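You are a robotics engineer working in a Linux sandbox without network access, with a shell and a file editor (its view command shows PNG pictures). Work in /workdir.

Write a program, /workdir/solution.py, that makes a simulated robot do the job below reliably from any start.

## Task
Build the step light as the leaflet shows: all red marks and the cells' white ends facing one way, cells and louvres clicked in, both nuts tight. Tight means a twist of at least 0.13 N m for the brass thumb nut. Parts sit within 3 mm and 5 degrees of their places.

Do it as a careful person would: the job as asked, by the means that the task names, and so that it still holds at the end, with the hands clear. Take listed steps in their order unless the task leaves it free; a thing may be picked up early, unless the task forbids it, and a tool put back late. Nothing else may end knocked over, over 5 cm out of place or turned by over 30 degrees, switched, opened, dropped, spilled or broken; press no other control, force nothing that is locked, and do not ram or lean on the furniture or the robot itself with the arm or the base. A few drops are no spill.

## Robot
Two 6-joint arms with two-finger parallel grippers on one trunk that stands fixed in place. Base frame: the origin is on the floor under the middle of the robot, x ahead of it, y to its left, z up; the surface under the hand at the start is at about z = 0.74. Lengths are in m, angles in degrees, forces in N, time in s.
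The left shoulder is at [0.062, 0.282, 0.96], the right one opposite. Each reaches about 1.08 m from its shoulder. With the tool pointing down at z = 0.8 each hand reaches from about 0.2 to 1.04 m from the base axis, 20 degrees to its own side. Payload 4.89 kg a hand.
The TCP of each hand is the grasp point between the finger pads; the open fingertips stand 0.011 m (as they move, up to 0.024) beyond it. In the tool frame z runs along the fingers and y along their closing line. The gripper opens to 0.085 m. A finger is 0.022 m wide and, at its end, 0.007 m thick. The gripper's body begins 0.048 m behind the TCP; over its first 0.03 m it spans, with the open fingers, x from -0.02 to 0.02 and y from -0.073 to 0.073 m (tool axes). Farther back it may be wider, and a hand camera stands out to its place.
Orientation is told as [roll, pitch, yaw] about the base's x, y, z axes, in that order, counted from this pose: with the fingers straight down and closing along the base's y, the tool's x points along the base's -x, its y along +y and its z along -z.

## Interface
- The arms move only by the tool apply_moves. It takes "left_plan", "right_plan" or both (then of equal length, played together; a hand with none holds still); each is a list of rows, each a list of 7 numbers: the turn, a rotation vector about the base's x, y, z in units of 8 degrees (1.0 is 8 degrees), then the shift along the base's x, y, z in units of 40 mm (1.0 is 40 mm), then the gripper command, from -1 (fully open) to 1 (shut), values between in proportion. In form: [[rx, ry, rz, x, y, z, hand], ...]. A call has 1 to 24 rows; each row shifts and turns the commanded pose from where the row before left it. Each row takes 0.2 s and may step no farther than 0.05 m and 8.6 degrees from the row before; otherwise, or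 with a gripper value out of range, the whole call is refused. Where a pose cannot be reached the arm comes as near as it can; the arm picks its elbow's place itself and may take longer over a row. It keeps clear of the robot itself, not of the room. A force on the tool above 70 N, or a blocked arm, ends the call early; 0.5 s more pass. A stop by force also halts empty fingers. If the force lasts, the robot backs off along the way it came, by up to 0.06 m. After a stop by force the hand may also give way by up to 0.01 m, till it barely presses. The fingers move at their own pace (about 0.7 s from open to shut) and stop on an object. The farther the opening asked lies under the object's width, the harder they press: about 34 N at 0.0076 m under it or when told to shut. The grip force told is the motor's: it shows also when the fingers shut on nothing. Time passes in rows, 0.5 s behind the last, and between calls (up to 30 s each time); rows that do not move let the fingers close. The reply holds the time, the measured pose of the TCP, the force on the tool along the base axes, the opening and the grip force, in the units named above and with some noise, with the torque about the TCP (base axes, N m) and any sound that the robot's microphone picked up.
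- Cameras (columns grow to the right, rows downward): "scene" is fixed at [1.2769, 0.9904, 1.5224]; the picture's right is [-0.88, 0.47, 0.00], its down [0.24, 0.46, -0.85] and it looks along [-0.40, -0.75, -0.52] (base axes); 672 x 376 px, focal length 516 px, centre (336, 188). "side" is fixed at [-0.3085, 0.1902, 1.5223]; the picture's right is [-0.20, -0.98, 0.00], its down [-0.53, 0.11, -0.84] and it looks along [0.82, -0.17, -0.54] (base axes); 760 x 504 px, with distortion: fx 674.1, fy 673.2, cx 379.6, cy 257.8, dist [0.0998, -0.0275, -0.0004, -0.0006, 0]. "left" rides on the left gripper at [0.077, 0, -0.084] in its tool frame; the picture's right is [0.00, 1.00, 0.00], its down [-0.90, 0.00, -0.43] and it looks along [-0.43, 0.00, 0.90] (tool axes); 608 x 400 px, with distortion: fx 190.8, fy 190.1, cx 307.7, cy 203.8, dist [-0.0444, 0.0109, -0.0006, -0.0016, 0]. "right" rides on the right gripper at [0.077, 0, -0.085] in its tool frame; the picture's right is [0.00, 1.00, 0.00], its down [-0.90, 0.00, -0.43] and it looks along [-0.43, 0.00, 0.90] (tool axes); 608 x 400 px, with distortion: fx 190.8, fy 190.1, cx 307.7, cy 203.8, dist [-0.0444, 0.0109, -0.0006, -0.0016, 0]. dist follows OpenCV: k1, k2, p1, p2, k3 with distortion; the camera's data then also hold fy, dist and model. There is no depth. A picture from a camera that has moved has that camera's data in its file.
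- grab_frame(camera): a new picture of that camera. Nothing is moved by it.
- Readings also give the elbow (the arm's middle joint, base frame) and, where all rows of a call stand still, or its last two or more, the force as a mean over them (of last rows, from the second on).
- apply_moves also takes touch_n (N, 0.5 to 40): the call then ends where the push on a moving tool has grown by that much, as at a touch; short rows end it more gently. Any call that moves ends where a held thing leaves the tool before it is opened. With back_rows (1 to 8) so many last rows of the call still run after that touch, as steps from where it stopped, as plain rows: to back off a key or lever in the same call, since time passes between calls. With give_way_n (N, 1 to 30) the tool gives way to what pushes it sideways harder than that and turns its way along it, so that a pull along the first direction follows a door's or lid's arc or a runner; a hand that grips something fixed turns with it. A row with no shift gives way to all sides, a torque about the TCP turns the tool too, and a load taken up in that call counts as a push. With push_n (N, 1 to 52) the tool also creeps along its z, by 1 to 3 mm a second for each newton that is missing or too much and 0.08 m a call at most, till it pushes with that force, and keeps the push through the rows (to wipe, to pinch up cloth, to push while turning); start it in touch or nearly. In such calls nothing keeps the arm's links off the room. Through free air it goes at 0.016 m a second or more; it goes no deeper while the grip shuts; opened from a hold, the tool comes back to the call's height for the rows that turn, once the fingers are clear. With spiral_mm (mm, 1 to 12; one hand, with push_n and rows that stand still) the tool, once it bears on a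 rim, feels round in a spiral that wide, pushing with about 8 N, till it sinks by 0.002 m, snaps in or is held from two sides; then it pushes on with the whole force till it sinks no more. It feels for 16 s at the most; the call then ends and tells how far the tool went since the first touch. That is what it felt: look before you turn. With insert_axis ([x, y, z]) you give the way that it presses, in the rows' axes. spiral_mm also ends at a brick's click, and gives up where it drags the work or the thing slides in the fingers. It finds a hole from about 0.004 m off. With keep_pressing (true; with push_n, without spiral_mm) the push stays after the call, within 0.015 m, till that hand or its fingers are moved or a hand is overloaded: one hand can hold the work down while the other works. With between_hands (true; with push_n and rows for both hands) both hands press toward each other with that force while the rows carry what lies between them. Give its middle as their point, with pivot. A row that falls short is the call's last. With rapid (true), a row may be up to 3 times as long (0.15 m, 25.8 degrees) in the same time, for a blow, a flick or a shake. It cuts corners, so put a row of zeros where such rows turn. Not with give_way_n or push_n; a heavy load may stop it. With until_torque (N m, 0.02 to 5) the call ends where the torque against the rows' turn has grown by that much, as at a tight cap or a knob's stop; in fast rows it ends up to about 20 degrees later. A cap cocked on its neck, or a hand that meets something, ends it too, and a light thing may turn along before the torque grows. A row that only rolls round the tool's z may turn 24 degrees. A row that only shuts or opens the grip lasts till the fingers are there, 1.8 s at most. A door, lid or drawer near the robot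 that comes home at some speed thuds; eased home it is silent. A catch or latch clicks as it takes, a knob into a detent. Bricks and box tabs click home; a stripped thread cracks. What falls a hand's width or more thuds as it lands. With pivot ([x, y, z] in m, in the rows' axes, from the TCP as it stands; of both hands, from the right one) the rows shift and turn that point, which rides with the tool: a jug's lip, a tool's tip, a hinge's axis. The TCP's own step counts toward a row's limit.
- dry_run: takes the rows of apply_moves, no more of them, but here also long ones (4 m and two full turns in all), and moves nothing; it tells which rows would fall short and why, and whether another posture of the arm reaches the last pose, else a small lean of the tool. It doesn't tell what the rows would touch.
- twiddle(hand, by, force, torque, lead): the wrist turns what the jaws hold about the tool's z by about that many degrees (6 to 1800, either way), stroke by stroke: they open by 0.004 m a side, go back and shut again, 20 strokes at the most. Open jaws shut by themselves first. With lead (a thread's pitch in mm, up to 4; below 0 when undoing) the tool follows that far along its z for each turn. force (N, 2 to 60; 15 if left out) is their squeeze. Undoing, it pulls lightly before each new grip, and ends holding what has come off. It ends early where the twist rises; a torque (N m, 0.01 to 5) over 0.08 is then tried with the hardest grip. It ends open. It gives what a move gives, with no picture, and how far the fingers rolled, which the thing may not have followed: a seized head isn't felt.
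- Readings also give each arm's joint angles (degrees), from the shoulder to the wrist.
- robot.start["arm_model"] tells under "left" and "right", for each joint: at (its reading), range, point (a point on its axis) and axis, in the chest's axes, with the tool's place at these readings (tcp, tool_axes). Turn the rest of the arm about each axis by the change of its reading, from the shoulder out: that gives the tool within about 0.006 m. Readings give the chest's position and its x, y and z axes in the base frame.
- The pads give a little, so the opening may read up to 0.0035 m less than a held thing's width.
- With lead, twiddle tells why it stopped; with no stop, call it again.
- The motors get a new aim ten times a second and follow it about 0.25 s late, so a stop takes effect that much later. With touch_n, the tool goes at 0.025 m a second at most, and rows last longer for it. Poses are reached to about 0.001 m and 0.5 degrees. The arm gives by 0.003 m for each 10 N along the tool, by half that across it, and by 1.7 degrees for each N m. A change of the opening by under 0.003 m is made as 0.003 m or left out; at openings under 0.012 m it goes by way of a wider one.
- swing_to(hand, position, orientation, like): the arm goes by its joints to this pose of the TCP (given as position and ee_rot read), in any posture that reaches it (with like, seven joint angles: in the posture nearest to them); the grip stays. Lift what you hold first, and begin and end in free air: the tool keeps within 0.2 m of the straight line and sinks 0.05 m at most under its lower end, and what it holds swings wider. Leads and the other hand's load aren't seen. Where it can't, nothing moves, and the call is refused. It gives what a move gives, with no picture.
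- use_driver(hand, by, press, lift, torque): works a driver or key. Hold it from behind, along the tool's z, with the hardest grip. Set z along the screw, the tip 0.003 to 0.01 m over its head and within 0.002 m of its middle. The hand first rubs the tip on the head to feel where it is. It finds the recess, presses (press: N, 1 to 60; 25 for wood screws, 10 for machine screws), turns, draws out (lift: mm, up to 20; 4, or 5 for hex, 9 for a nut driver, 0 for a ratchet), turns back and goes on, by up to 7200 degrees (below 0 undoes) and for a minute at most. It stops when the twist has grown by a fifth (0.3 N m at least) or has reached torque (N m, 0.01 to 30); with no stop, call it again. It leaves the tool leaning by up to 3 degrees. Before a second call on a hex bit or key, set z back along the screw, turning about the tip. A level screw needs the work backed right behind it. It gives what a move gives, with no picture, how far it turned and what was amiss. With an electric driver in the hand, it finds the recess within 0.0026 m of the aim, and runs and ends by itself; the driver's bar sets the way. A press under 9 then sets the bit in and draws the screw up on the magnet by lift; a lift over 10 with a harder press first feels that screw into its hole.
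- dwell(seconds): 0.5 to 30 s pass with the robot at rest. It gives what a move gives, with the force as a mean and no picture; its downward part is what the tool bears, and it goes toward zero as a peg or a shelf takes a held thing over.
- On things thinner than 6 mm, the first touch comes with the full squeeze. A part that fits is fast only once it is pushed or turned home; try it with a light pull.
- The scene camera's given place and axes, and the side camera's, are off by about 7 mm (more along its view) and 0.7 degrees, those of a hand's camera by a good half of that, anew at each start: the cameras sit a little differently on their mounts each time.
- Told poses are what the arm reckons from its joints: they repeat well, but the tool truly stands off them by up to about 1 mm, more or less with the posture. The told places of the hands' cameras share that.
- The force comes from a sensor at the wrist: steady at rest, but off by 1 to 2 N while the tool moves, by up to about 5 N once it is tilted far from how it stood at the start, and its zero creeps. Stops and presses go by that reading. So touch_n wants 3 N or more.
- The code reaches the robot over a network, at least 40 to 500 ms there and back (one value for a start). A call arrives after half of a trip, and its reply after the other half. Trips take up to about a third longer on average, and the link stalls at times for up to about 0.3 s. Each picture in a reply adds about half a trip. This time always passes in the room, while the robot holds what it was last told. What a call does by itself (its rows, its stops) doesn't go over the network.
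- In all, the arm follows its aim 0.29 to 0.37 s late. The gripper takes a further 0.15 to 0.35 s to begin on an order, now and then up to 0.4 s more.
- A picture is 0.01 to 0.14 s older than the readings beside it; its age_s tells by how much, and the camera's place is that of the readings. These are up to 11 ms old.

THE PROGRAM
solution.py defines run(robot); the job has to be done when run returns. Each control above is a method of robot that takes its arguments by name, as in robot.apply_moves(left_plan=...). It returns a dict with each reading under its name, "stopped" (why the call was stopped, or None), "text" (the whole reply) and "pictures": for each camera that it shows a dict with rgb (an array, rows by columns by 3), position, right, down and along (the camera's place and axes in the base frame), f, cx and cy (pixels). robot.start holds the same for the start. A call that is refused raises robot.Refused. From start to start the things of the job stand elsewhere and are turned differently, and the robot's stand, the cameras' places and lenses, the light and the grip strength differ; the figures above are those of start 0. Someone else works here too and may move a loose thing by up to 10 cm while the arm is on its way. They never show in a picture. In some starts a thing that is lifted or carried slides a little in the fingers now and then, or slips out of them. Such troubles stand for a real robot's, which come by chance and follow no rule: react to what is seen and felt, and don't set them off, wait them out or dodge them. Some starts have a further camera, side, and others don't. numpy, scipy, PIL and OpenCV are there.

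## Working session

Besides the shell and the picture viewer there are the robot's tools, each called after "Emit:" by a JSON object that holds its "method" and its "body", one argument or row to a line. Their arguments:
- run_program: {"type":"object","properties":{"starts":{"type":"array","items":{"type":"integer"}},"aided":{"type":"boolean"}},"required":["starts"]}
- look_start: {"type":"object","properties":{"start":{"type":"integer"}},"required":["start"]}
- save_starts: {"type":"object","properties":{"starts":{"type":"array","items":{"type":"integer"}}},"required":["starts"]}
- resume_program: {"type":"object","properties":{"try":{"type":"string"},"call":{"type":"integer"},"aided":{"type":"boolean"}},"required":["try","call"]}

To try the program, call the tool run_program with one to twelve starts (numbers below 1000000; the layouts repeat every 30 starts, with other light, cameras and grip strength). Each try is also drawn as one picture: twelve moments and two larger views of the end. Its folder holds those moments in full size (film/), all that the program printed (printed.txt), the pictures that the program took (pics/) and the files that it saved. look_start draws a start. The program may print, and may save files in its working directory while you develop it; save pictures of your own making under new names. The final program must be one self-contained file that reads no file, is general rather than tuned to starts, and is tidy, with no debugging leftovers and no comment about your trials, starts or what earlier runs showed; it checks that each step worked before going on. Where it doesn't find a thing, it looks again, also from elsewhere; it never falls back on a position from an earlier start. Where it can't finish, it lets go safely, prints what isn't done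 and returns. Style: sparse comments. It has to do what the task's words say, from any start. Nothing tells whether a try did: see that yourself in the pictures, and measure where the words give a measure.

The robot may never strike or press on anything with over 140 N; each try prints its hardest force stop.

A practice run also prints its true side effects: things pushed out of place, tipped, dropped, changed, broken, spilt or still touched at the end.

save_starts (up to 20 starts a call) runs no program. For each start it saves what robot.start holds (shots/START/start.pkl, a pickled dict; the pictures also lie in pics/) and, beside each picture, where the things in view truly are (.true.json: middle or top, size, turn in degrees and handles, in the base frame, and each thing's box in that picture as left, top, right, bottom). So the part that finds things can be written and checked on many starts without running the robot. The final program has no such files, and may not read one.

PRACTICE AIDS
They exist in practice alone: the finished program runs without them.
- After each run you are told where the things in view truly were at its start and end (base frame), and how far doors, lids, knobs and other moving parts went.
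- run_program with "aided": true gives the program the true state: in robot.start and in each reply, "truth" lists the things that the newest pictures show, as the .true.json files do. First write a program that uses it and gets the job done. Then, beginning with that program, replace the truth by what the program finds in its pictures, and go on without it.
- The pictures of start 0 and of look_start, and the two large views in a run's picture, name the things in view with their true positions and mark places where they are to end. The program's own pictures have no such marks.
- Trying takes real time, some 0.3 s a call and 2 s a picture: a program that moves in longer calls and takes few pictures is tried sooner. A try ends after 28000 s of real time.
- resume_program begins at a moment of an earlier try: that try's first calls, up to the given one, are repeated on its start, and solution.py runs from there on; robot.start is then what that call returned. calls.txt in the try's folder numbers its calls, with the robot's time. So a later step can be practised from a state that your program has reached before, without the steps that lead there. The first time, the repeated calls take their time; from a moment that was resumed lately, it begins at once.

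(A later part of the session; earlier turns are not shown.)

```bash
cd /workdir && cat src/70_plan.py && sed -n 1,270p src/80_job.py
```

```text
STEEPEST, TAKER_PITCH = 35, 50


class Way:
    """A way to take a part: hand, grip and opening, the part's pose as it is counted, and the hand's pose in its frame."""

    def __init__(self, cost, hand, grip, opening, T, hold):
        self.cost, self.hand, self.grip, self.opening, self.pose, self.hold = cost, hand, grip, opening, T, hold


def hold_of(grip, pitch, shift, yaw):
    """A pose of the hand in the part's frame. A leaning pad grips near its low corner."""
    sine = np.sin(np.radians(pitch))
    tips = grip.tips + (11 - 12 * abs(sine)) * abs(sine)
    return pose(yaw=yaw) @ pose(shift, 0, tips, pitch=pitch) @ pose(-12 * sine, 0, fingertip(grip.width))


@functools.lru_cache(maxsize=None)
def holds(grip, lean):
    """The holds of a grip, each with how awkward it is."""
    return [(abs(pitch) + abs(shift) / 3, hold_of(grip, pitch, shift, yaw))
            for pitch, shift, yaw in itertools.product(range(-lean, lean + 1, 5), grip.shifts, grip.yaws)]


def within_reach(hand, G, spare=6):
    return hand.reaches(G, spare) and hand.reaches(shifted(G, z=HEADROOM), spare)


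def fits(hand, G, opening, relief, spare=6):
    return within_reach(hand, G, spare) and relief.clear(hand.body(G, opening))


def unrolled(kind, T):
    """In the frame of a rolled part, a frame that is up to 20 degrees nearer level and as low as its low edge."""
    middle = pose(z=kind.size[2] / 2)
    S = middle @ pose(roll=-np.clip(np.degrees(np.arctan2(T[2, 1], T[2, 2])), -20, 20)) @ inv(middle)
    return S @ pose(z=apply(inv(S), corners(kind.boxes[0]))[:, 2].min())


def ways_to_take(hand, thing, T, grip, relief, loosely=False):
    """The ways to take a part that lies at T. Taken loosely, it is only fit to be laid down elsewhere."""
    found, away = [], apart(hand.aim, hand.home) < 20
    for U, (cost, hold) in itertools.product(thing.kind.turns(T), holds(grip, STEEPEST if loosely else grip.lean)):
        for extra, hold in [(0, hold)] + ([(4, unrolled(thing.kind, U) @ hold)] if loosely and abs(U[2, 1]) > 0.1 else []):
            G = U @ hold
            if not within_reach(hand, G) or any(apart(G, M) < 12 and abs(G[:3, 1] @ M[:3, 1]) > 0.99 for M in thing.misses):
                continue
            beneath = relief.depth(hand.body(G, grip.width))
            for opening in (grip.width + 16, grip.width + 7):
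                beside = relief.depth(hand.body(G, opening)) + fingertip(grip.width) - fingertip(opening)
                lift = max(0, beside + 1.2, beneath + 1.2)
                if lift < grip.leeway:
                    stretch, roll, _ = hand.posture(G)
                    extra += abs(roll) / 40 + max(0, stretch - 770) / 15 + 4 * away + 2 * lift + grip.width + 16 - opening
                    found.append(Way(cost + extra, hand, grip, opening, U, shifted(hold, z=lift if beneath > beside + 1 else 0)))
                    break
    return found


def best_way(ways, goal, relief):
    """The easiest of the ways by which the part can also be put at the goal."""
    ways = sorted(ways, key=lambda way: way.cost + abs(way.hand.posture(goal @ way.hold)[1]) / 40)
    return next((way for way in ways if fits(way.hand, goal @ way.hold, way.grip.width + 10, relief, 12)), None)


def meeting(giver, taker, relief):
    """Where two hands lean towards each other to pass a long part over: their poses, and the part's other side up."""
    thing = giver.load
    lean = (180 - TAKER_PITCH + lean_and_yaw(thing.in_hand)[0][1]) / 2
    shift = -thing.in_hand[0, 3]
    for x, y in itertools.product((600, 520, 680), (0, -80, 80)):
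        G = pose(x, y, 960, -90 * giver.side, -lean)
        P = G @ thing.in_hand @ pose(z=thing.kind.size[2], roll=180)
        H = P @ hold_of(thing.kind.part.grips[0], TAKER_PITCH, shift - np.copysign(60, shift), 0 if P[2, 0] > 0 else 180)
        if all(fits(hand, T @ pose(z=back), WIDE_OPEN, relief) for hand, T in ((giver, G), (taker, H)) for back in (0, 70)):
            return G, H, P
    raise Trouble("there is no room to turn a part over")


def pressing_pose(hand, start, end, relief):
    """A pose in which the shut fingers' tip touches the start, and from which it can go on to the end."""
    axis = np.cross([0, 0, 1], hand.inward(pose(*start)))
    facing = np.degrees(np.arctan2(*-hand.inward(pose(*start))[1::-1]))
    for lean, turn in itertools.product(range(0, 50, 5), (0, 90, -90, 160, -160, 135, -135)):
        G = twist(np.r_[0, 0, 0, lean * axis]) @ pose(yaw=facing + turn)
        tip = apply(G, corners(box(-11, 11, -7, 7, -24, -24)))
        lowest = tip[tip[:, 2] < tip[:, 2].min() + 1.5]
        G[:3, 3] = start - np.r_[lowest[:, :2].mean(0), lowest[:, 2].min()]
        if all(fits(hand, shifted(G, *k * (end - start) + [0, 0, 2]), 0, relief, 3) for k in np.linspace(0, 1, 4)):
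            return G
    return None


def nudges():
    """Offsets for the tries at a slot: first where it is seen, then also round about."""
    for k in itertools.count():
        yield pose(*pose(yaw=137.5 * k)[:2, 0] * (0.7 if k > 1 and k % 4 else 0))


class Builder:
    def __init__(self, robot):
        self.hands = [Hand(robot, "left"), Hand(robot, "right")]
        self.table = Table()
        self.nudges = nudges()

    # Moving about

    def travel(self, hand, goal):
        for other in self.hands:
            if other is not hand:
                self.park(other)
        self.go(hand, goal)

    def park(self, hand):
        if apart(hand.aim, hand.home) > 20:
            self.go(hand, hand.home)

    def go(self, hand, goal):
        """Rises, then goes to above the goal by a way that is clear."""
        start, goal = hand.raised(hand.aim), hand.raised(goal)
        relief = self.table.relief(margin=0)
        first, last = [shifted(T, *120 * hand.inward(T) + [0, 0, 30]) for T in (start, goal)]
        for via in ([], [first], [last], [first, last], [first, pose(520, 150 * hand.side, 950), last]):
            stops = [start, *via, goal]
            path = [hand.raised(T) for A, B in zip(stops, stops[1:]) for T in hand.line(A, B)]
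            if all(hand.reaches(T) and relief.clear(np.vstack([hand.body(T, hand.opening), apply(T, hand.load_points())]))
                   for T in path):
                rise = hand.line(hand.aim, start, 25) if start[2, 3] > hand.aim[2, 3] + 2 else []
                return hand.glide(rise + path)
        raise Trouble(f"no clear way for the {hand.name} hand")

    def views(self, hand, poses):
        """Pictures from those of the poses that can be reached."""
        shots, relief = [], self.table.relief(margin=8)
        for T in poses:
            T = hand.drawn_in(hand.raised(T))
            if T is not None and relief.clear(np.vstack([hand.body(T, hand.opening), apply(T, hand.load_points())])):
                self.travel(hand, T)
                shots.append(hand.look())
        return shots

    def nearest_hand(self, T):
        return min(self.hands, key=lambda hand: np.linalg.norm(hand.shoulder - T[:3, 3]))

    def viewpoints(self, hand, T, yaw, height, offsets, ahead=0):
        """Upright poses side by side over a place; if that is too far, the hand looks sideways from nearer by."""
        V = pose(*T[:2, 3], TABLE + height, yaw)
        if hand.drawn_in(V, 35) is not None:
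            return [V @ pose(ahead, y) for y in offsets]
        heading = hand.posture(V)[2]
        V = pose(*T[:2, 3], TABLE + height + 20, heading + (90 if wrap(yaw - heading) > 0 else -90))
        return [V @ pose(ahead + x) for x in offsets]

    # Finding things

    def look_round(self, offset=0):
        shots = []
        for hand in self.hands[::-1]:
            hand.asked = WIDE_OPEN
            y = hand.side * (230 + offset)
            shots += self.views(hand, [pose(520, y, 1060), pose(740, y, 1060), pose(850, y, 1060, pitch=-15)])
        return shots

    def discover(self, kind, count):
        """Finds the things of a kind in the overview, looking again from elsewhere if some are missing."""
        table = self.table
        for offset in (-130, 130, None):
            if kind is LEAFLET:
                found = search(LEAFLET, table.overview, (800, 0), 750, TABLE)
            else:
                found = table.sightings(kind, table.overview, TABLE + kind.lies_at)
            relief = table.relief(margin=5)
            found = [T for score, T in found if score > 0.68 and relief.clear(T[None, :3, 3])][:count]
            if len(found) == count:
                return [table.add(kind, T) for T in found]
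            if offset:
                table.overview += self.look_round(offset)
        raise Trouble(f"not every {kind.name} was found")

    def survey(self):
        table = self.table
        table.overview = self.look_round()
        self.discover(LEAFLET, 1)
        table.housing, = self.discover(HOUSING, 1)
        cover, = self.discover(COVER, 1)
        for hand in self.hands:
            self.tune(hand, [table.housing, cover])
        table.things.remove(cover)
        for shot in table.overview:
            shot.plan_view = None
        for kind in (COVER, CELL, BOARD, REFLECTOR, LENS, LOUVRE, NUT):
            self.discover(kind, sum(slot.kind is kind for slot in SLOTS))
        for rest, kinds in ((CELL_REST, [CELL]), (PLATE_REST, [BOARD, REFLECTOR, LENS])):
            poses = [thing.pose for thing in table.things if thing.kind in kinds]
            table.add(rest, pose(*np.mean(poses, axis=0)[:2, 3], TABLE, yaw_of(poses[0])))

    def tune(self, hand, things):
        """Calibrates a hand's camera on the housing or, failing that, on the cover."""
        for thing in things:
            G = min((thing.pose, thing.pose @ pose(yaw=180)), key=lambda T: abs(hand.posture(T)[1]))
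            shots = self.views(hand, [G @ V for V in CALIBRATION_VIEWS])
            found = search(thing.kind, shots[:2], G[:2, 3], 130, TABLE, least=0.5) if len(shots) > 3 else []
            if found and calibrate(hand, thing, found[0][1], shots, self.table.beside(thing)):
                return

    def inspect(self, hand, thing, yaw):
        """Measures a loose part from close above; one that may not lie flat, from two sides."""
        kind, T = thing.kind, thing.pose
        height = 95 + kind.size[2] / 2 + max(0, T[2, 3] - TABLE - 10)
        shots = self.views(hand, self.viewpoints(hand, T, yaw, height, (-40, 40) if thing.shaken else (0,)))
        found = self.table.measure(thing, shots) if shots else None
        if found is None:
            thing.lost = True
            raise Trouble(f"the {kind.name} is not where it was")
        if thing.shaken and kind.part.back:
            thing.kind = side_shown(kind.part, shots, found)
        thing.pose, thing.shaken = found, False
        change = untwist(inv(T) @ thing.pose)
        if thing.kind is not kind or np.linalg.norm(change[:3]) > 12 or np.linalg.norm(change[3:]) > 12:
            raise Trouble(f"the {kind.name} lies otherwise than expected")
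        return shots

    def find_again(self, thing):
        """Looks for a part round where it was last, then wherever the whole table shows something like it."""
        table, part = self.table, thing.kind.part
        covered = thing is table.housing and table.top().kind is COVER
        kinds, seat = ([COVER], table.top().pose) if covered else (part.aspects, np.eye(4))
        known = [(other.pose, other.kind) for other in table.all_of(part) if other is not thing and not other.lost]
        known += [(table.goal(slot), part) for slot in table.filled if slot.kind is part]
        new = lambda U: all(apart(U, K) > 11 or abs(U[2, 3] - K[2, 3]) > 11 for K, _ in known)

        def masked(shots):
            for shot in shots:
                shot.masked += known
            return shots

        def places():
            yield thing.pose, 0
            shots = masked(self.look_round())
            found = [f for kind in kinds for f in table.sightings(kind, shots, TABLE + 5) if new(f[1])]
            for _, U in sorted(found, key=lambda f: -f[0])[:4]:
                yield U, 60
            yield thing.pose, -70

        for T, turn in places():
            hand = self.nearest_hand(T)
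            hand.asked = WIDE_OPEN
            shots = masked(self.views(hand, self.viewpoints(hand, T, hand.posture(T)[2] + turn, 170, (-55, 55), 30)))
            if len(shots) < 2:
                continue
            if thing is table.housing:
                found = [(score, part, U @ inv(seat)) for score, U in search(kinds[0], shots, T[:2, 3], 170, TABLE + seat[2, 3], clutter=0.5)]
            else:
                fits = [(kind, fit_askew(kind, U, shots, ())) for kind in kinds for _, U in search_askew(kind, shots, T[:2, 3], 170)]
                found = [(likeness(kind, shots, fit.pose, 0.5) * fit.support, kind, fit.pose) for kind, fit in fits if new(fit.pose)]
            score, kind, U = max(found, key=lambda f: f[0], default=(0, None, None))
            if score > 0.25:
                thing.kind, thing.pose = kind, kind.turned_like(U, thing.pose)
                thing.lost, thing.strayed, thing.shaken = False, True, thing is not table.housing
                return self.check_neighbours(thing, shots)
        raise Trouble(f"the {part.name} cannot be found")

    def find_lost(self, part):
        for thing in self.table.all_of(part):
            if thing.lost:
                self.find_again(thing)

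    def check_neighbours(self, thing, shots):
        """Measures the long parts again that a fallen one may have knocked."""
        for other in self.table.things:
            if other.kind.long and other.kind.grips and other not in (thing, self.table.housing) and apart(other.pose, thing.pose) < 150:
                still = Fit(other.kind, other.pose, shots, ON_TABLE, self.table.beside(other))
                if still.support < 0.7:
                    other.shaken = True
                    found = self.table.measure(other, shots)
                    other.pose = other.pose if found is None else found

    # Taking and putting down

    def pick(self, thing, way):
        hand, kind, grip = way.hand, thing.kind, way.grip
        hand.asked, hand.grip = way.opening, grip
        thing.pose = way.pose
        shots = self.inspect(hand, thing, yaw_of(way.pose @ way.hold))
        over = pose(z=kind.size[2] - grip.tips + 8) @ way.hold
        self.travel(hand, thing.pose @ over)
        blocked_early = hand.feel(thing.pose @ over, 6, 5)
        shots.append(hand.look())
        fit = Fit(kind, thing.pose, shots[-1:], ON_TABLE, self.table.beside(thing), sweep=(2, 2, 0, 0, 0, 2))
        if blocked_early or fit.support < 0.35 or apart(fit.pose, thing.pose) > 5:
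            thing.lost = True
            raise Trouble(f"the {kind.name} is no longer under the hand")
        thing.pose = Fit(kind, fit.pose, shots, ON_TABLE, self.table.beside(thing)).pose
        G = thing.pose @ way.hold
        hand.aim = hand.at.copy()
        hand.feel(G, 6, 4, first=hand.line(hand.aim, thing.pose @ over, 4, 2))
        early = hand.at[2, 3] - G[2, 3]
        if 1 < early < grip.leeway:
            hand.aim = hand.at.copy()
            hand.follow([shifted(hand.aim, z=fingertip(grip.width) - fingertip(way.opening) - 1)])
        if early < grip.leeway:
            hand.set_fingers(grip.width - 9)
        if not hand.holding():
            hand.set_fingers(way.opening)
            thing.lost = True
            thing.misses.append(G)
            raise Trouble(f"the fingers did not get the {kind.name}")
        hand.take(thing, thing.pose)

    def release(self, hand):
        thing, hand.load = hand.load, None
        thing.pose, thing.in_hand = hand.at @ thing.in_hand, None
        hand.set_fingers(hand.grip.width + 10)
        hand.glide(hand.line(hand.aim, hand.raised(hand.aim), 20))

    def set_down(self, hand, T):
        thing = hand.load
        G = T @ inv(thing.in_hand)
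        self.travel(hand, G)
        if not hand.feel(shifted(G, z=8), 5, 5):
            hand.feel(shifted(G, z=-3), 5, 2)
        hand.ease()
        self.release(hand)
        thing.pose = levelled(thing.pose, T[2, 3])

    def way_on(self, slot, thing, T, reliefs):
        """The best way to take a part that lies at T into the slot or, if it has fallen over, to right it."""
        kind = thing.kind
        ways = [way for hand in self.hands if hand.calibrated for way in ways_to_take(hand, thing, T, kind.grips[0], reliefs[0])]
        if kind is slot.kind:
            return best_way(ways, self.table.goal(slot), reliefs[1])
        if kind.long:
            return min(ways, key=lambda way: way.cost, default=None)
        if T[2, 3] > TABLE + 1.5:
            return None
        return best_way([way for way in ways if way.pose[:3, 0] @ T[:3, 0] > 0], T @ kind.tipped, reliefs[0])

    def tip(self, hand):
        """Sets the load down on an edge, so that it falls on to its next side."""
        thing, T = hand.load, hand.load.pose
        self.set_down(hand, T @ thing.kind.tipped)
        thing.pose, thing.lost, thing.misses = T, True, []

    def turn_over(self, giver):
        """Passes the load to the other hand, which takes it from behind and lays it down."""
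        thing, taker = giver.load, next(hand for hand in self.hands if hand is not giver)
        G, H, P = meeting(giver, taker, self.table.relief())
        self.travel(giver, G)
        taker.grip = thing.kind.part.grips[0]
        taker.asked = taker.grip.width + 20
        self.go(taker, H @ pose(z=70))
        if not taker.feel(H, 6, 5):
            taker.set_fingers(taker.grip.width - 9)
        passed = taker.holding()
        leaver = giver if passed else taker
        if passed:
            thing.kind, thing.strayed, giver.load = thing.kind.part, True, None
            taker.take(thing, P)
        leaver.set_fingers(leaver.grip.width + 20)
        leaver.glide(leaver.line(leaver.aim, leaver.aim @ pose(z=70), 15))
        self.put_back(taker if passed else giver)
        thing.lost, thing.misses = True, []

    def ways_to_move(self, thing, T, relief):
        ways = []
        for hand, grip in itertools.product(self.hands, thing.kind.grips):
            ways += sorted(ways_to_take(hand, thing, T, grip, relief, loosely=True), key=lambda way: way.cost)[:4]
```

```bash
cd /workdir && sed -n 271,540p src/80_job.py
```

```text
        return [way for way in ways if way.cost < min(other.cost for other in ways) + 12]

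    def relay(self, thing, will_do):
        """Moves a part to the nearest free place that will do; returns whether there is one."""
        relief = self.table.relief(thing)
        ways = self.ways_to_move(thing, thing.pose, relief)
        for T in self.table.free_places(thing) if ways else []:
            way = best_way(ways, shifted(T, z=12), relief)
            if way and will_do(T):
                self.pick(thing, way)
                self.set_down(way.hand, T)
                return True
        return False

    def plan_slide(self, thing, will_do):
        """The shortest slide to well within where it will do, as the hand, its pose, the shift and the part's end."""
        T, size, relief, plans = thing.pose, thing.kind.size, self.table.relief(thing), []
        hands = sorted(self.hands, key=lambda hand: hand is not self.nearest_hand(T))
        for stops in self.table.slides(thing):
            first = next((k for k, (_, U) in enumerate(stops) if will_do(U)), None)
            if first is not None:
                plans.append((np.linalg.norm(stops[first][0]), *stops[first:first + 3][-1]))
        for (_, shift, U), hand in itertools.product(sorted(plans, key=lambda plan: plan[0]), hands):
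            start = apply(T, [0, np.copysign(max(0, size[1] / 2 - 11), shift @ T[:3, 1]), size[2]])
            G = pressing_pose(hand, start, start + shift, relief)
            if G is not None:
                return hand, G, shift, U
        return None

    def slide(self, thing, will_do):
        """Draws a part with the fingertips to where it will do; returns whether there is such a place."""
        plan = self.plan_slide(thing, will_do)
        if plan:
            hand = plan[0]
            hand.asked = WIDE_OPEN
            self.inspect(hand, thing, hand.posture(thing.pose)[2] + 1)
            plan = self.plan_slide(thing, will_do)
        if not plan:
            return False
        hand, G, shift, end = plan
        hand.asked, slope = 0, np.sin(np.radians(tilt_of(thing.pose)))
        self.travel(hand, G)
        if not hand.feel(shifted(G, z=6 + 14 * slope), 5, 5) and hand.feel(shifted(G, z=-5), 4, 1.5):
            pressed = shifted(hand.at, z=-2)
            hand.follow([pressed, pressed] + hand.line(pressed, shifted(pressed, *shift), 7), **({"push_n": 6} if slope > 0.05 else {}))
            hand.aim, thing.pose, thing.shaken = hand.at.copy(), end, slope > 0.05
        self.go(hand, hand.aim)
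        hand.asked = WIDE_OPEN
        self.inspect(hand, thing, yaw_of(hand.aim))
        return True

    def fetch(self, slot):
        """Takes a part for the slot, having brought it within reach and righted it if need be; returns the hand."""
        table = self.table
        for _ in range(7):
            self.find_lost(slot.kind)
            reliefs = {thing: (table.relief(thing), table.relief(table.housing, thing)) for thing in table.all_of(slot.kind)}
            options = [(self.way_on(slot, thing, thing.pose, reliefs[thing]), thing) for thing in reliefs]
            way, thing = min(options, key=lambda option: option[0].cost if option[0] else np.inf)
            if way:
                self.pick(thing, way)
                if thing.kind is slot.kind:
                    return way.hand
                (self.turn_over if thing.kind.long else self.tip)(way.hand)
                continue
            handy = lambda T: self.way_on(slot, thing, T, reliefs[thing])
            movable = lambda T: self.ways_to_move(thing, T, reliefs[thing][0])
            means = (self.slide, self.relay) if thing.on_rails() else (self.relay, self.slide)
            if not (any(move(thing, handy) for move in means) or self.slide(thing, movable)):
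                thing.lost, thing.misses = True, []
                break
        raise Trouble(f"the {slot.kind.name} cannot be brought within reach")

    def make_workable(self):
        """Moves the housing if one of its slots is beyond the arms."""
        table = self.table
        relief = table.relief(*[thing for thing in table.things if thing.kind is not LEAFLET])
        by_plates = self.nearest_hand(table.all_of(PLATE_REST)[0].pose)

        def workable(B, spare):
            return all(any(hand.calibrated and fits(hand, B @ slot.pose @ hold, slot.kind.grips[0].width, relief, spare)
                           for hand in ([by_plates] if slot.kind.lies_at > 8 else self.hands) for _, hold in holds(slot.kind.grips[0], 0))
                       for slot in SLOTS[len(table.filled):][::-1])

        if not workable(table.housing.pose, 14) and not self.relay(table.housing, lambda B: workable(B, 40)):
            raise Trouble("the housing cannot be brought within reach")

    # Building

    def sight(self, hand, slot):
        """Measures the assembly from both sides, and how the load sits in the fingers."""
        table, thing = self.table, hand.load
        G = slot.pose @ inv(thing.in_hand)
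        lean, yaw = lean_and_yaw(G)
        facing = np.sign(G[0, 0])
        G = twist(np.r_[G[0, 3] if G[0, 3] * facing > 80 else 0, 0, G[2, 3], lean.clip(-8, 8)]) @ pose(yaw=yaw)
        aside = 82 if slot.kind.long else 60
        shots = []
        for back, y in ((0, aside), (30, aside + 25)):
            poses = [table.housing.pose @ shifted(G, -facing * back, s * y, 5) for s in (-1, 1)]
            shots += self.views(hand, sorted(poses, key=lambda T: apart(T, hand.aim)))
            if shots:
                self.check_load(hand, shots[-2:])
            doubt = table.register(shots)
            if doubt < 0.3:
                return
        if doubt > 0.8:
            table.housing.lost = True
            raise Trouble("the housing is not where it was")

    def check_load(self, hand, shots):
        thing = hand.load
        kind = thing.kind
        if not hand.holding():
            raise Trouble(f"the {kind.name} has left the fingers")
        spread = (3, 0.5, 1, 0.3, 1.5, 0.4) if kind.long else (2, 0.4, 0.05, 0.05, 0.05, 0.4)
        found = [(Fit(kind, shot.tool @ thing.in_hand, [shot], spread, sweep=(3, 0, 0, 0, 0, 0)), shot) for shot in shots]
        fit, shot = found[-1] if found[-1][0].support > 0.8 * found[0][0].support else found[0]
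        slip = untwist(inv(shot.tool @ thing.in_hand) @ fit.pose)
        if fit.support < 0.4 or (not kind.long and np.linalg.norm(slip[:3]) > 1.6):
            raise Trouble(f"the {kind.name} has slid in the fingers")
        thing.in_hand = inv(shot.tool) @ fit.pose

    def lower(self, hand, G, slot):
        """Lowers the load into its slot, with the hand at G when it is seated; returns whether it went in."""
        upright = tilt_of(G) < 1.5
        gap = lambda: hand.at[2, 3] - G[2, 3]
        mark = lambda: G if upright else shifted(G, z=gap())
        down = lambda T, height: shifted(T, *(T[:3, 2] if upright else np.array([0, 0, 1])) * (height - gap()))
        self.travel(hand, G)
        hand.trim(mark())
        clicks = hand.clicks
        if not hand.feel(down(hand.at, slot.mouth + 3), 8, 5):
            hand.aim = hand.at.copy()
            lined_up = hand.at @ pose(*np.round((inv(hand.at) @ mark())[:2, 3]))
            hand.feel(down(lined_up, -4), 8, 2, first=[lined_up])
        if not -2 < gap() < slot.inside:
            return False
        for force in (20, 32) if slot.clicks else ():
            if hand.clicks == clicks or gap() > 1.5:
                hand.ease()
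                hand.feel(down(hand.at, -0.3 * force), force, 3)
        home = not slot.clicks or gap() < 2.5
        hand.ease()
        if slot.clicks and not (home and hand.clicks > clicks):
            raise Trouble(f"the {slot.kind.name} did not click in")
        return True

    def tighten(self, hand, G):
        """Runs the nut down and tightens it."""
        height, turns = hand.at[2, 3] - G[2, 3], 0.0
        nut, hand.load = hand.load, None
        nut.pose, nut.in_hand = G @ nut.in_hand, None
        for _ in range(6):
            text = hand.twiddle(by=720, force=15, torque=NUT_TORQUE, lead=1.0)["text"]
            turns += float(re.search(r"fingers rolled: (-?[\d.]+)", text).group(1)) / 360
            if "rose to the torque" in text:
                break
            hand.glide(hand.line(hand.aim, shifted(G, z=max(0, height - turns))))
        hand.glide(hand.line(hand.aim, hand.raised(hand.aim), 20))
        return "rose to the torque" in text and turns > 3

    def put_in(self, slot):
        """Fetches a part and puts it into the slot; returns the hand and the part."""
        hand = self.fetch(slot)
        thing = hand.load
        for _ in range(5):
            self.sight(hand, slot)
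            G = self.table.goal(slot) @ next(self.nudges) @ inv(thing.in_hand)
            if self.lower(hand, G, slot):
                break
            hand.ease()
        else:
            raise Trouble(f"the {slot.kind.name} does not go in")
        if slot.kind is not NUT:
            self.release(hand)
        elif not self.tighten(hand, G):
            thing.lost = True
            raise Trouble("the nut does not tighten")
        return hand, thing

    def fill(self, slot):
        table = self.table
        self.find_lost(slot.kind)
        hand, thing = self.nearest_hand(table.housing.pose), table.all_of(slot.kind)[0]
        in_place = any(abs(untwist(inv(table.goal(slot)) @ T)).max() < 4 for T in slot.kind.turns(thing.pose))
        if not (slot.kind.long and in_place and thing.shaken and not thing.doubted):
            hand, thing = self.put_in(slot)
        above = min((table.housing.pose, table.housing.pose @ pose(yaw=180)), key=lambda T: abs(wrap(yaw_of(T) - yaw_of(hand.aim))))
        shots = self.views(hand, [above]) if slot.kind.long else []
        shots = shots or [hand.look()]
        thing.doubted = not table.seated(slot, shots)
        if thing.doubted:
            thing.lost = table.housing.lost = True
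            raise Trouble(f"the {slot.kind.name} is not seen in its place")
        table.things.remove(thing)
        table.filled.append(slot)
        if slot.kind.long:
            table.note_play(shots)

    def empty_hands(self):
        """Puts back what a hand still holds, or notes that it has fallen."""
        for hand in self.hands:
            thing = hand.load
            if thing:
                hand.set_fingers(hand.asked)
                if hand.holding():
                    self.put_back(hand)
                else:
                    thing.pose = levelled(hand.at @ thing.in_hand, TABLE)
                    hand.load, thing.in_hand, thing.lost = None, None, True
            if hand.raised(hand.aim)[2, 3] > hand.aim[2, 3] + 2:
                hand.glide(hand.line(hand.aim, hand.raised(hand.aim), 20))

    def put_back(self, hand):
        """Sets the load down where it lay or, if it had strayed there, on the bare table."""
        thing, relief = hand.load, self.table.relief()
        T = thing.pose
        if thing.strayed:
            places = self.table.free_places(thing)
            T = next((U for U in places if fits(hand, shifted(U, z=12) @ inv(thing.in_hand), hand.grip.width + 10, relief)), T)
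        self.set_down(hand, T)

    def persist(self, step, *arguments):
        """Tries a step several times, tidying up in between."""
        for attempt in range(14):
            try:
                self.empty_hands()
                if self.table.housing.lost:
                    self.find_again(self.table.housing)
                    self.make_workable()
                return step(*arguments)
            except Trouble as trouble:
                print(f"{trouble}; trying again" if attempt < 13 else trouble)
        raise Trouble("giving up")

    def build(self):
        self.survey()
        self.persist(self.make_workable)
        for slot in SLOTS:
            self.nudges = nudges()
            self.persist(self.fill, slot)

    def finish(self):
        self.empty_hands()
        for hand in self.hands:
            self.park(hand)


def run(robot):
    builder = Builder(robot)
    for stage in (builder.build, builder.finish):
        try:
            stage()
        except (Trouble, robot.Refused) as trouble:
            print(trouble)
    missing = [slot.kind.name for slot in SLOTS if slot not in builder.table.filled]
    print("Not done: " + ", ".join(missing) if missing else "The step light is built.")
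```

```bash
cd /workdir && cat xflip.py; cat runs/020_start17/printed.txt | cut -c1-250 | head -40; grep -n "out of reach" runs/020_start17/trace.txt | cut -c1-200 | head -20
```

```text
def fake(part):
    if part is LOUVRE: return LOUVRE.aspects[1]
    k=copy.copy(part)
    if part is NUT:
        k.period=180; k.grips=[Grip(22,1.5,4,(0,-4,4),50)]; k.tipped=pose(z=11.5,pitch=85)@pose(z=-6)
    return k
def right(b,slot):
    hand=b.fetch(slot); say('RIGHTED',slot.kind.name); b.put_back(hand)
def build(self):
    self.survey(); self.persist(self.make_workable)
    k=int(abs(SPY[0].start['pictures']['scene']['position'][0])*1e7)
    for part in TESTS[k%len(TESTS)]:
        things=self.table.all_of(part); slot=next(s for s in SLOTS if s.kind is part)
        ONLY[:]=things[:1]; things[0].kind=fake(part)
        try: self.persist(right,self,slot); print('righted',part.name)
        except Trouble: print('NOT righted',part.name)
        ONLY[:]=[]
ONLY=[]
_way_on=Builder.way_on
Builder.way_on=lambda s,slot,thing,*a: None if ONLY and thing not in ONLY else _way_on(s,slot,thing,*a)
TESTS=[[LOUVRE]]
Builder.build=build
run=spied(run)
the right hand was stopped: out of reach
NOT righted louvre
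the right hand was stopped: out of reach
Not done: cell, cell, cell, board, reflector, lens, cover, louvre, louvre, louvre, louvre, nut, nut
87:[56]     apply r 24  t=125.7 [503.9 -18.  845.1] [-0.6, 61.6, 149.3] F [0.5, -2.0, -0.1] M [0.19, 0.05, 0.13] w 64.4 0.0 right hand out of reach, approached as far as the arm can: row 2 (row 2: the
88:[56] TROUBLE in find_again the right hand was stopped: out of reach
89:[56] PRINT the right hand was stopped: out of reach; trying again
166:[102]     apply r 24  t=243.8 [503.8  -3.6 837.7] [0.5, 63.1, 152.8] F [0.7, -2.0, 0.2] M [0.2, 0.07, 0.12] w 64.4 0.0 right hand out of reach, approached as far as the arm can: row 2 (row 2: the 
167:[102] TROUBLE in find_again the right hand was stopped: out of reach
168:[102] PRINT the right hand was stopped: out of reach; trying again
170:[103]     apply r 24  t=244.9 [503.8  -3.4 837.6] [0.5, 63.1, 152.8] F [0.6, -1.9, 0.0] M [0.18, 0.04, 0.13] w 64.4 0.0 right hand out of reach, approached as far as the arm can: row 1 (row 1: the
171:[103] TROUBLE in find_again the right hand was stopped: out of reach
172:[103] PRINT the right hand was stopped: out of reach; trying again
174:[104]     apply r 24  t=246.0 [503.8  -3.4 837.6] [0.5, 63.1, 152.8] F [0.7, -2.1, -0.2] M [0.18, 0.03, 0.13] w 64.4 0.0 right hand out of reach, approached as far as the arm can: row 1 (row 1: th
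175:[104] TROUBLE in find_again the right hand was stopped: out of reach
176:[104] PRINT the right hand was stopped: out of reach; trying again
178:[105]     apply r 24  t=247.1 [503.8  -3.4 837.6] [0.5, 63.1, 152.8] F [0.7, -1.9, 0.1] M [0.19, 0.06, 0.12] w 64.4 0.1 right hand out of reach, approached as far as the arm can: row 1 (row 1: the
179:[105] TROUBLE in find_again the right hand was stopped: out of reach
180:[105] PRINT the right hand was stopped: out of reach; trying again
182:[106]     apply r 24  t=248.2 [503.8  -3.4 837.6] [0.5, 63.1, 152.8] F [0.5, -2.1, 0.2] M [0.2, 0.07, 0.15] w 64.4 0.0 right hand out of reach, approached as far as the arm can: row 1 (row 1: the 
183:[106] TROUBLE in find_again the right hand was stopped: out of reach
184:[106] PRINT the right hand was stopped: out of reach; trying again
186:[107]     apply r 24  t=249.3 [503.8  -3.4 837.6] [0.5, 63.1, 152.8] F [0.6, -2.1, 0.1] M [0.18, 0.06, 0.14] w 64.4 0.2 right hand out of reach, approached as far as the arm can: row 1 (row 1: the
187:[107] TROUBLE in find_again the right hand was stopped: out of reach
```

```bash
cd /workdir && sed -n 60,100p runs/020_start17/trace.txt | sed 's/  */ /g' | cut -c1-420; echo ......; sed -n 145,170p runs/020_start17/trace.txt | sed 's/  */ /g' | cut -c1-420; cat devlog.py | head -60
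```

```text
[42] discover -> reflector[887.68 277.01 750. 23.92 0. 0. ]
[42] DISCOVER lens 1
[42] discover -> lens[911.62 210.84 750. 24.3 0. 0. ]
[42] DISCOVER louvre 4
[42] discover -> louvre[529.23 0.68 740. 158.05 0. 0. ] louvre[586.05 -19.83 740. -38.75 0. 0. ] louvre[ 547.65 -121.65 740. -155.78 0. 0. ] louvre[723.15 -50.63 740. 64.7 0. 0. ]
[42] DISCOVER nut 2
[42] discover -> nut[ 674.92 -317.97 740. 0. 0. 0. ] nut[ 467.73 -163.83 740. 0. 0. 0. ]
[42] PICK louvre*1[529.23 0.68 740. 158.05 0. 0. ] right cost 19.7 hold [ -6.22 0. 23.83 0. 0. -15. ]
[43] apply r 24 t=98.8 [530. 0.5 840.4] [0.1, -0.1, 158.2] F [0.02, -0.05, -0.27] M [0.02, 0.05, 0.0] w 70.4 0.0 
[44] frame right # 18
[44] fit 12 louvre*1 [18] [529.37 0.55 740. 157.95 0. 0. ] d [ 3.5 -2.15 -0. -0. -0. -0.42] sup 1.00 n 92 err [0.1 0.08 0.26]
[45] apply r 5 t=101.2 [535.3 -2.1 830.3] [-0.2, -14.9, 157.8] F [-0.24, 0.17, -0.25] M [-0.03, 0.01, 0.02] w 70.4 0.1 
[46] apply r 11 {'touch_n': 6} t=104.3 [535. -2. 780.8] [-0.2, -14.9, 157.8] F [-0.3, 0.1, -0.1] M [-0.02, -0.05, 0.01] w 70.4 0.0 
[47] frame right # 19
[47] fit 13 louvre*1 [19] [529.4 0.75 740. 157.98 -0. -0. ] d [ 0.06 -0.2 -0. 0. 0. 0.03] sup 1.00 n 92 err [0.09 0.06 0.23]
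[47] fit 14 louvre*1 [18, 19] [529.4 0.69 740. 157.98 -0. -0. ] d [-0.03 0.06 -0. -0. 0. 0. ] sup 1.00 n 184 err [0.07 0.05 0.17]
[48] apply r 7 {'touch_n': 6} t=107.1 [535.4 -1.5 764. ] [0.0, -15.3, 158.2] F [-0.3, 0.1, 0.1] M [-0.03, -0.06, 0.01] w 70.4 0.0 
[49] apply r 2 t=108.7 [535.4 -1.5 764.1] [0.0, -15.3, 158.2] F [-0.12, 0.17, 0.06] M [0.0, -0.05, 0.01] w 54.0 28.2 
[49] TIP right
[49] SET_DOWN right [534.2 -1.25 749.85 157.98 -29.99 -74.17]
[50] apply r 18 t=113.2 [513.6 7.7 832.6] [0.9, 64.5, 158.4] F [0.75, -2.42, 0.95] M [0.25, 0.12, 0.21] w 54.0 27.8 
[51] apply r 14 {'touch_n': 5} t=116.9 [513.4 7.9 768.7] [0.4, 64.9, 158.4] F [0.5, -2.3, 0.5] M [0.23, 0.1, 0.23] w 54.0 27.6 
[52] apply r 7 {'touch_n': 5} t=119.2 [513.7 7.7 761.4] [-0.2, 65.0, 157.8] F [0.6, -2.5, 0.5] M [0.23, 0.1, 0.23] w 54.0 28.1 the right forearm leant on something, up to 44 N | hardest press of base, trunk or arm so far: 44 N
[53] apply r 2 t=120.4 [513.8 7.8 761.9] [-0.3, 65.0, 157.8] F [0.4, -2.3, 0.6] M [0.23, 0.11, 0.22] w 54.0 28.1 the right forearm leant on something, up to 49 N | hardest press of base, trunk or arm so far: 48 N
[54] apply r 2 t=122.1 [513.8 7.8 761.9] [-0.3, 65.0, 157.8] F [0.49, -2.41, 0.54] M [0.23, 0.1, 0.22] w 64.4 0.0 hardest press of base, trunk or arm so far: 48 N
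[55] apply r 7 t=124.4 [513.4 8. 830.4] [-0.2, 65.0, 157.8] F [0.86, -2.61, 0.31] M [0.22, 0.08, 0.19] w 64.4 0.0 hardest press of base, trunk or arm so far: 48 N
[55] FIND_AGAIN louvre*1[529.4 0.69 740. 157.98 -0. -0. ]
[56] apply r 24 t=125.7 [503.9 -18. 845.1] [-0.6, 61.6, 149.3] F [0.5, -2.0, -0.1] M [0.19, 0.05, 0.13] w 64.4 0.0 right hand out of reach, approached as far as the arm can: row 2 (row 2: the arm would meet the robot's body; short by 0.006 m and 2.0 degrees) | hardest press of base, trunk or arm so far: 48 N
[56] TROUBLE in find_again the right hand was stopped: out of reach
[56] PRINT the right hand was stopped: out of reach; trying again
[56] FIND_AGAIN louvre*1[529.4 0.69 740. 157.98 -0. -0. ]
[57] apply r 24 t=131.4 [ 340.9 -468.8 1099.7] [0.2, 0.0, 0.0] F [-0.2, 0.0, -0.2] M [0.01, -0.03, -0.01] w 64.4 0.0 hardest press of base, trunk or arm so far: 48 N
[58] apply r 1 t=132.4 [ 340.8 -468.7 1099.8] [0.1, 0.0, 0.0] F [-0.1, 0.11, -0.09] M [0.0, -0.03, 0.0] w 64.4 0.0 hardest press of base, trunk or arm so far: 48 N
[59] apply l 20 t=137.3 [528.9 -61.5 910.4] [0.1, -0.1, -29.7] F [0.38, -0.74, 0.27] M [0.1, 0.04, 0.01] w 85.1 0.0 hardest press of base, trunk or arm so far: 48 N
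[60] frame left # 20
[61] apply l 7 t=140.0 [582.4 33.7 910.2] [-0.4, 0.2, -29.2] F [-0.12, -1.37, -0.22] M [0.23, -0.05, 0.0] w 85.1 0.1 hardest press of base, trunk or arm so far: 48 N
[62] frame left # 21
[62] askew [20, 21] 0.75 [649.17 23.19 740. 92.93 -2.15 10.15]
[62] askew [20, 21] 0.71 [669.96 51.14 753.51 3.75 -0.27 0.58]
[62] askew [20, 21] 0.87 [528.09 1.09 741.9 157.48 -2.94 -8.46]
[62] CHECK_NEIGHBOURS louvre*2[527.95 1.36 740. 157.83 0. 0. ] 
......
[90] frame right # 28
[90] fit 125 louvre*1 [27, 28] [523.76 4.87 739.48 157.33 -0.03 0.92] d [ 5.62 -0.1 -3.57 0.34 -5.97 0.36] sup 1.00 n 184 err [0.18 0.07 0.34]
[90] fit 126 louvre*1 [27, 28] [524.02 4.78 740. 157.21 -0. 0. ] d [-0.28 -0.01 -0. 0. -0. -0.12] sup 1.00 n 184 err [0.07 0.06 0.18]
[90] fit 127 louvre*1 [27, 28] [523.65 4.93 739.41 157.32 0.35 1.85] d [ 0.53 -0.51 -0.59 0.38 -1.84 -0.2 ] sup 1.00 n 184 err [0.17 0.07 0.33]
[90] fit 128 louvre*1 [27, 28] [524.02 4.78 740. 157.21 -0. 0. ] d [-0.4 -0.01 -0. 0. -0. -0.11] sup 1.00 n 184 err [0.07 0.06 0.18]
[91] apply r 6 t=218.9 [530.1 2.3 830.5] [-0.1, -14.9, 157.5] F [-0.15, 0.26, -0.59] M [-0.02, 0.05, 0.02] w 70.0 0.0 hardest press of base, trunk or arm so far: 48 N
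[92] apply r 11 {'touch_n': 6} t=221.9 [529.8 2.5 781. ] [0.0, -15.0, 156.9] F [0.0, 0.5, -0.6] M [-0.07, 0.02, 0.04] w 70.0 0.0 hardest press of base, trunk or arm so far: 48 N
[93] frame right # 29
[93] fit 129 louvre*1 [29] [523.68 5.09 740. 157.04 -0. -0. ] d [ 0.43 -0.15 -0. 0. 0. -0.17] sup 1.00 n 92 err [0.09 0.06 0.23]
[93] fit 130 louvre*1 [27, 28, 29] [523.9 4.91 740. 157.21 -0. 0. ] d [-0.27 0.08 0. 0. -0. 0.16] sup 0.99 n 276 err [0.06 0.04 0.15]
[94] apply r 7 {'touch_n': 6} t=224.8 [529.9 2.1 763.6] [0.0, -15.0, 157.4] F [0.0, 0.4, -0.1] M [-0.06, 0.0, 0.03] w 70.0 0.1 hardest press of base, trunk or arm so far: 48 N
[95] apply r 2 t=226.6 [529.9 2.2 763.7] [0.0, -15.0, 157.5] F [0.01, 0.45, -0.12] M [-0.1, -0.02, 0.03] w 54.0 28.3 hardest press of base, trunk or arm so far: 48 N
[95] TIP right
[95] SET_DOWN right [528.67 2.91 749.85 157.21 -30.99 -73.75]
[96] apply r 18 t=231.1 [508.7 11. 832.4] [0.2, 64.9, 157.4] F [0.82, -2.3, 0.83] M [0.21, 0.07, 0.2] w 54.0 28.2 hardest press of base, trunk or arm so far: 48 N
[97] apply r 14 {'touch_n': 5} t=234.8 [508.8 10.7 768.7] [0.2, 64.9, 157.4] F [0.6, -2.0, 0.6] M [0.22, 0.13, 0.18] w 54.0 28.2 hardest press of base, trunk or arm so far: 48 N
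[98] apply r 7 {'touch_n': 5} t=237.2 [508.4 10.8 760.1] [0.4, 65.2, 157.6] F [1.1, -2.1, 0.7] M [0.15, 0.04, 0.18] w 54.0 28.5 hardest press of base, trunk or arm so far: 48 N | stopped in row 7 (right hand): 
[99] apply r 2 t=238.5 [508.4 10.8 760.2] [0.4, 65.2, 157.5] F [0.88, -2.18, 0.64] M [0.19, 0.07, 0.19] w 54.0 28.2 hardest press of base, trunk or arm so far: 48 N
[100] apply r 2 t=240.2 [508.4 10.8 760.1] [0.4, 65.2, 157.5] F [0.82, -2.2, 0.31] M [0.22, 0.09, 0.21] w 64.4 0.2 hardest press of base, trunk or arm so far: 48 N
[101] apply r 7 t=242.4 [508.4 10.9 829.7] [0.4, 65.2, 157.5] F [0.66, -2.47, -0.06] M [0.19, 0.02, 0.2] w 64.4 0.1 hardest press of base, trunk or arm so far: 48 N
[101] FIND_AGAIN louvre*1[523.9 4.91 740. 157.21 -0. 0. ]
[102] apply r 24 t=243.8 [503.8 -3.6 837.7] [0.5, 63.1, 152.8] F [0.7, -2.0, 0.2] M [0.2, 0.07, 0.12] w 64.4 0.0 right hand out of reach, approached as far as the arm can: row 2 (row 2: the arm would meet the robot's body; short by 0.021 m and 6.0 degrees) | hardest press of base, trunk or arm so far: 48 N
[102] TROUBLE in find_again the right hand was stopped: out of reach
[102] PRINT the right hand was stopped: out of reach; trying again
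[102] FIND_AGAIN louvre*1[523.9 4.91 740. 157.21 -0. 0. ]
[103] apply r 24 t=244.9 [503.8 -3.4 837.6] [0.5, 63.1, 152.8] F [0.6, -1.9, 0.0] M [0.18, 0.04, 0.13] w 64.4 0.0 right hand out of reach, approached as far as the arm can: row 1 (row 1: the arm would meet the robot's body; short by 0.012 m and 4.0 degrees) | hardest press of base, trunk or arm so far: 48 N
import pickle,types,traceback,time as _time
np.set_printoptions(suppress=True,linewidth=250,precision=2)
def brief(T): return np.round(np.r_[T[:3,3],yaw_of(T),lean_and_yaw(T)[0][:2]],2)
SPY=[None]
def say(*a):
    if SPY[0]: SPY[0].say(*a)
class Spy:
    """Development proxy: logs calls and keeps pictures."""
    def __init__(s,robot):
        s.r=robot; s.start=robot.start; s.Refused=robot.Refused; s.n=0; s.f=open('trace.txt','w'); s.shots=[]; s.truth=robot.start.get('truth'); s.inject=None; SPY[0]=s
    def say(s,*a):
        print(f'[{s.n}]',*a,file=s.f,flush=True)
    def __getattr__(s,name):
        def call(**k):
            s.n+=1
            cut=None
            if s.inject is not None and name=='apply_moves':
                key='left_plan' if 'left_plan' in k else 'right_plan'; cut,g=s.inject; s.inject=None
                k[key]=[r[:6]+[g if i>=cut else r[6]] for i,r in enumerate(k[key][:cut+3])]
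                s.say('INJECT at row',cut)
            r=getattr(s.r,name)(**k)
            if cut is not None: r=dict(r,stopped='injected',text=r['text']+'\nleft the tool (injected)')
            if r.get('truth') is not None: s.truth=r['truth']
            if name!='grab_frame':
                h=k.get('hand') or ('left' if 'left_plan' in k else 'right')
                o={a:b for a,b in k.items() if not a.endswith('plan')}
                rows=len(k.get(h+'_plan',[]))
                extra=[l[:170] for l in r['text'].split('\n') if l.strip() and not l.startswith(('clock','left_','right_','chest','left joints','right joints','stops so far'))]
                g=lambda key:r.get(h+'_'+key)
                s.say('   ',name[:5],h[0],rows,o or '',f"t={r.get('clock')}",np.round(1000*np.array(g('position')),1),g('ee_rot'),'F',g('mean force') or g('ft_force'),'M',g('torque'),'w',round(1000*g('gripper_width'),1),g('gripper_force'),' | '.join(extra).replace('the force on the tool changed by as much as was asked; the commanded pose now lies on the row','TOUCH').split("TOUCH's")[0])
            else: s.say('    frame',k['camera'],'#',len(s.shots))
            return r
        return call
def look(self):
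    r=self.robot.grab_frame(camera=self.name)['pictures'][self.name]
    load=self.load and (self.load.kind.name+tag(self.load.kind),self.load.in_hand.copy())
    pic=dict(r); pic['rgb']=cv2.imencode('.jpg',r['rgb'],[cv2.IMWRITE_JPEG_QUALITY,97,cv2.IMWRITE_JPEG_SAMPLING_FACTOR,cv2.IMWRITE_JPEG_SAMPLING_FACTOR_444])[1]
    self.robot.shots.append(dict(hand=self.name,pic=pic,opening=self.opening,mount=self.mount,fix=self.lens_fix.copy(),load=load,call=self.robot.n,aim=self.aim.copy(),at=self.at.copy(),truth=self.robot.truth))
    s=Shot(r,self); s.index=len(self.robot.shots)-1
    return s
Hand.look=look
FITS=[]; QUIET=[]
_fit=Fit.__init__
def fit_init(self,kind,guess,shots,spread,solids=(),sweep=None):
    _fit(self,kind,guess,shots,spread,solids,sweep)
    ids=[getattr(s,'index',None) for s in shots]
    FITS.append(dict(kind=kind.name+tag(kind),guess=guess,shots=ids,spread=spread,solids=list(solids),sweep=sweep,pose=self.pose,support=self.support))
    if spread[0]!=4.0 and not QUIET: say('  fit',len(FITS)-1,kind.name+tag(kind),ids,brief(self.pose),'d',untwist(inv(guess)@self.pose),'sup %.2f n %d'%(self.support,self.count),'err',self.error[[0,1,5]])
Fit.__init__=fit_init
def tag(k): return '' if k is k.part else '*%d'%(k.part.aspects.index(k) if k in k.part.aspects else 9)
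_print=print
def print(*a,**k):
    if 'file' in k or 'trying again' not in str(a[0]): _print(*a,**k)
    else: say('PRINT',*a)
def _show(a):
    if isinstance(a,Hand): return a.name
    if isinstance(a,Thing): return a.kind.name+tag(a.kind)+str(brief(a.pose))
    if isinstance(a,Slot): return f'{a.kind.name}@{a.pose[0,3]:.0f}'
    if isinstance(a,Kind): return a.name
    if isinstance(a,Way): return f'{a.hand.name} cost {a.cost:.1f} hold {brief(a.hold)}'
```

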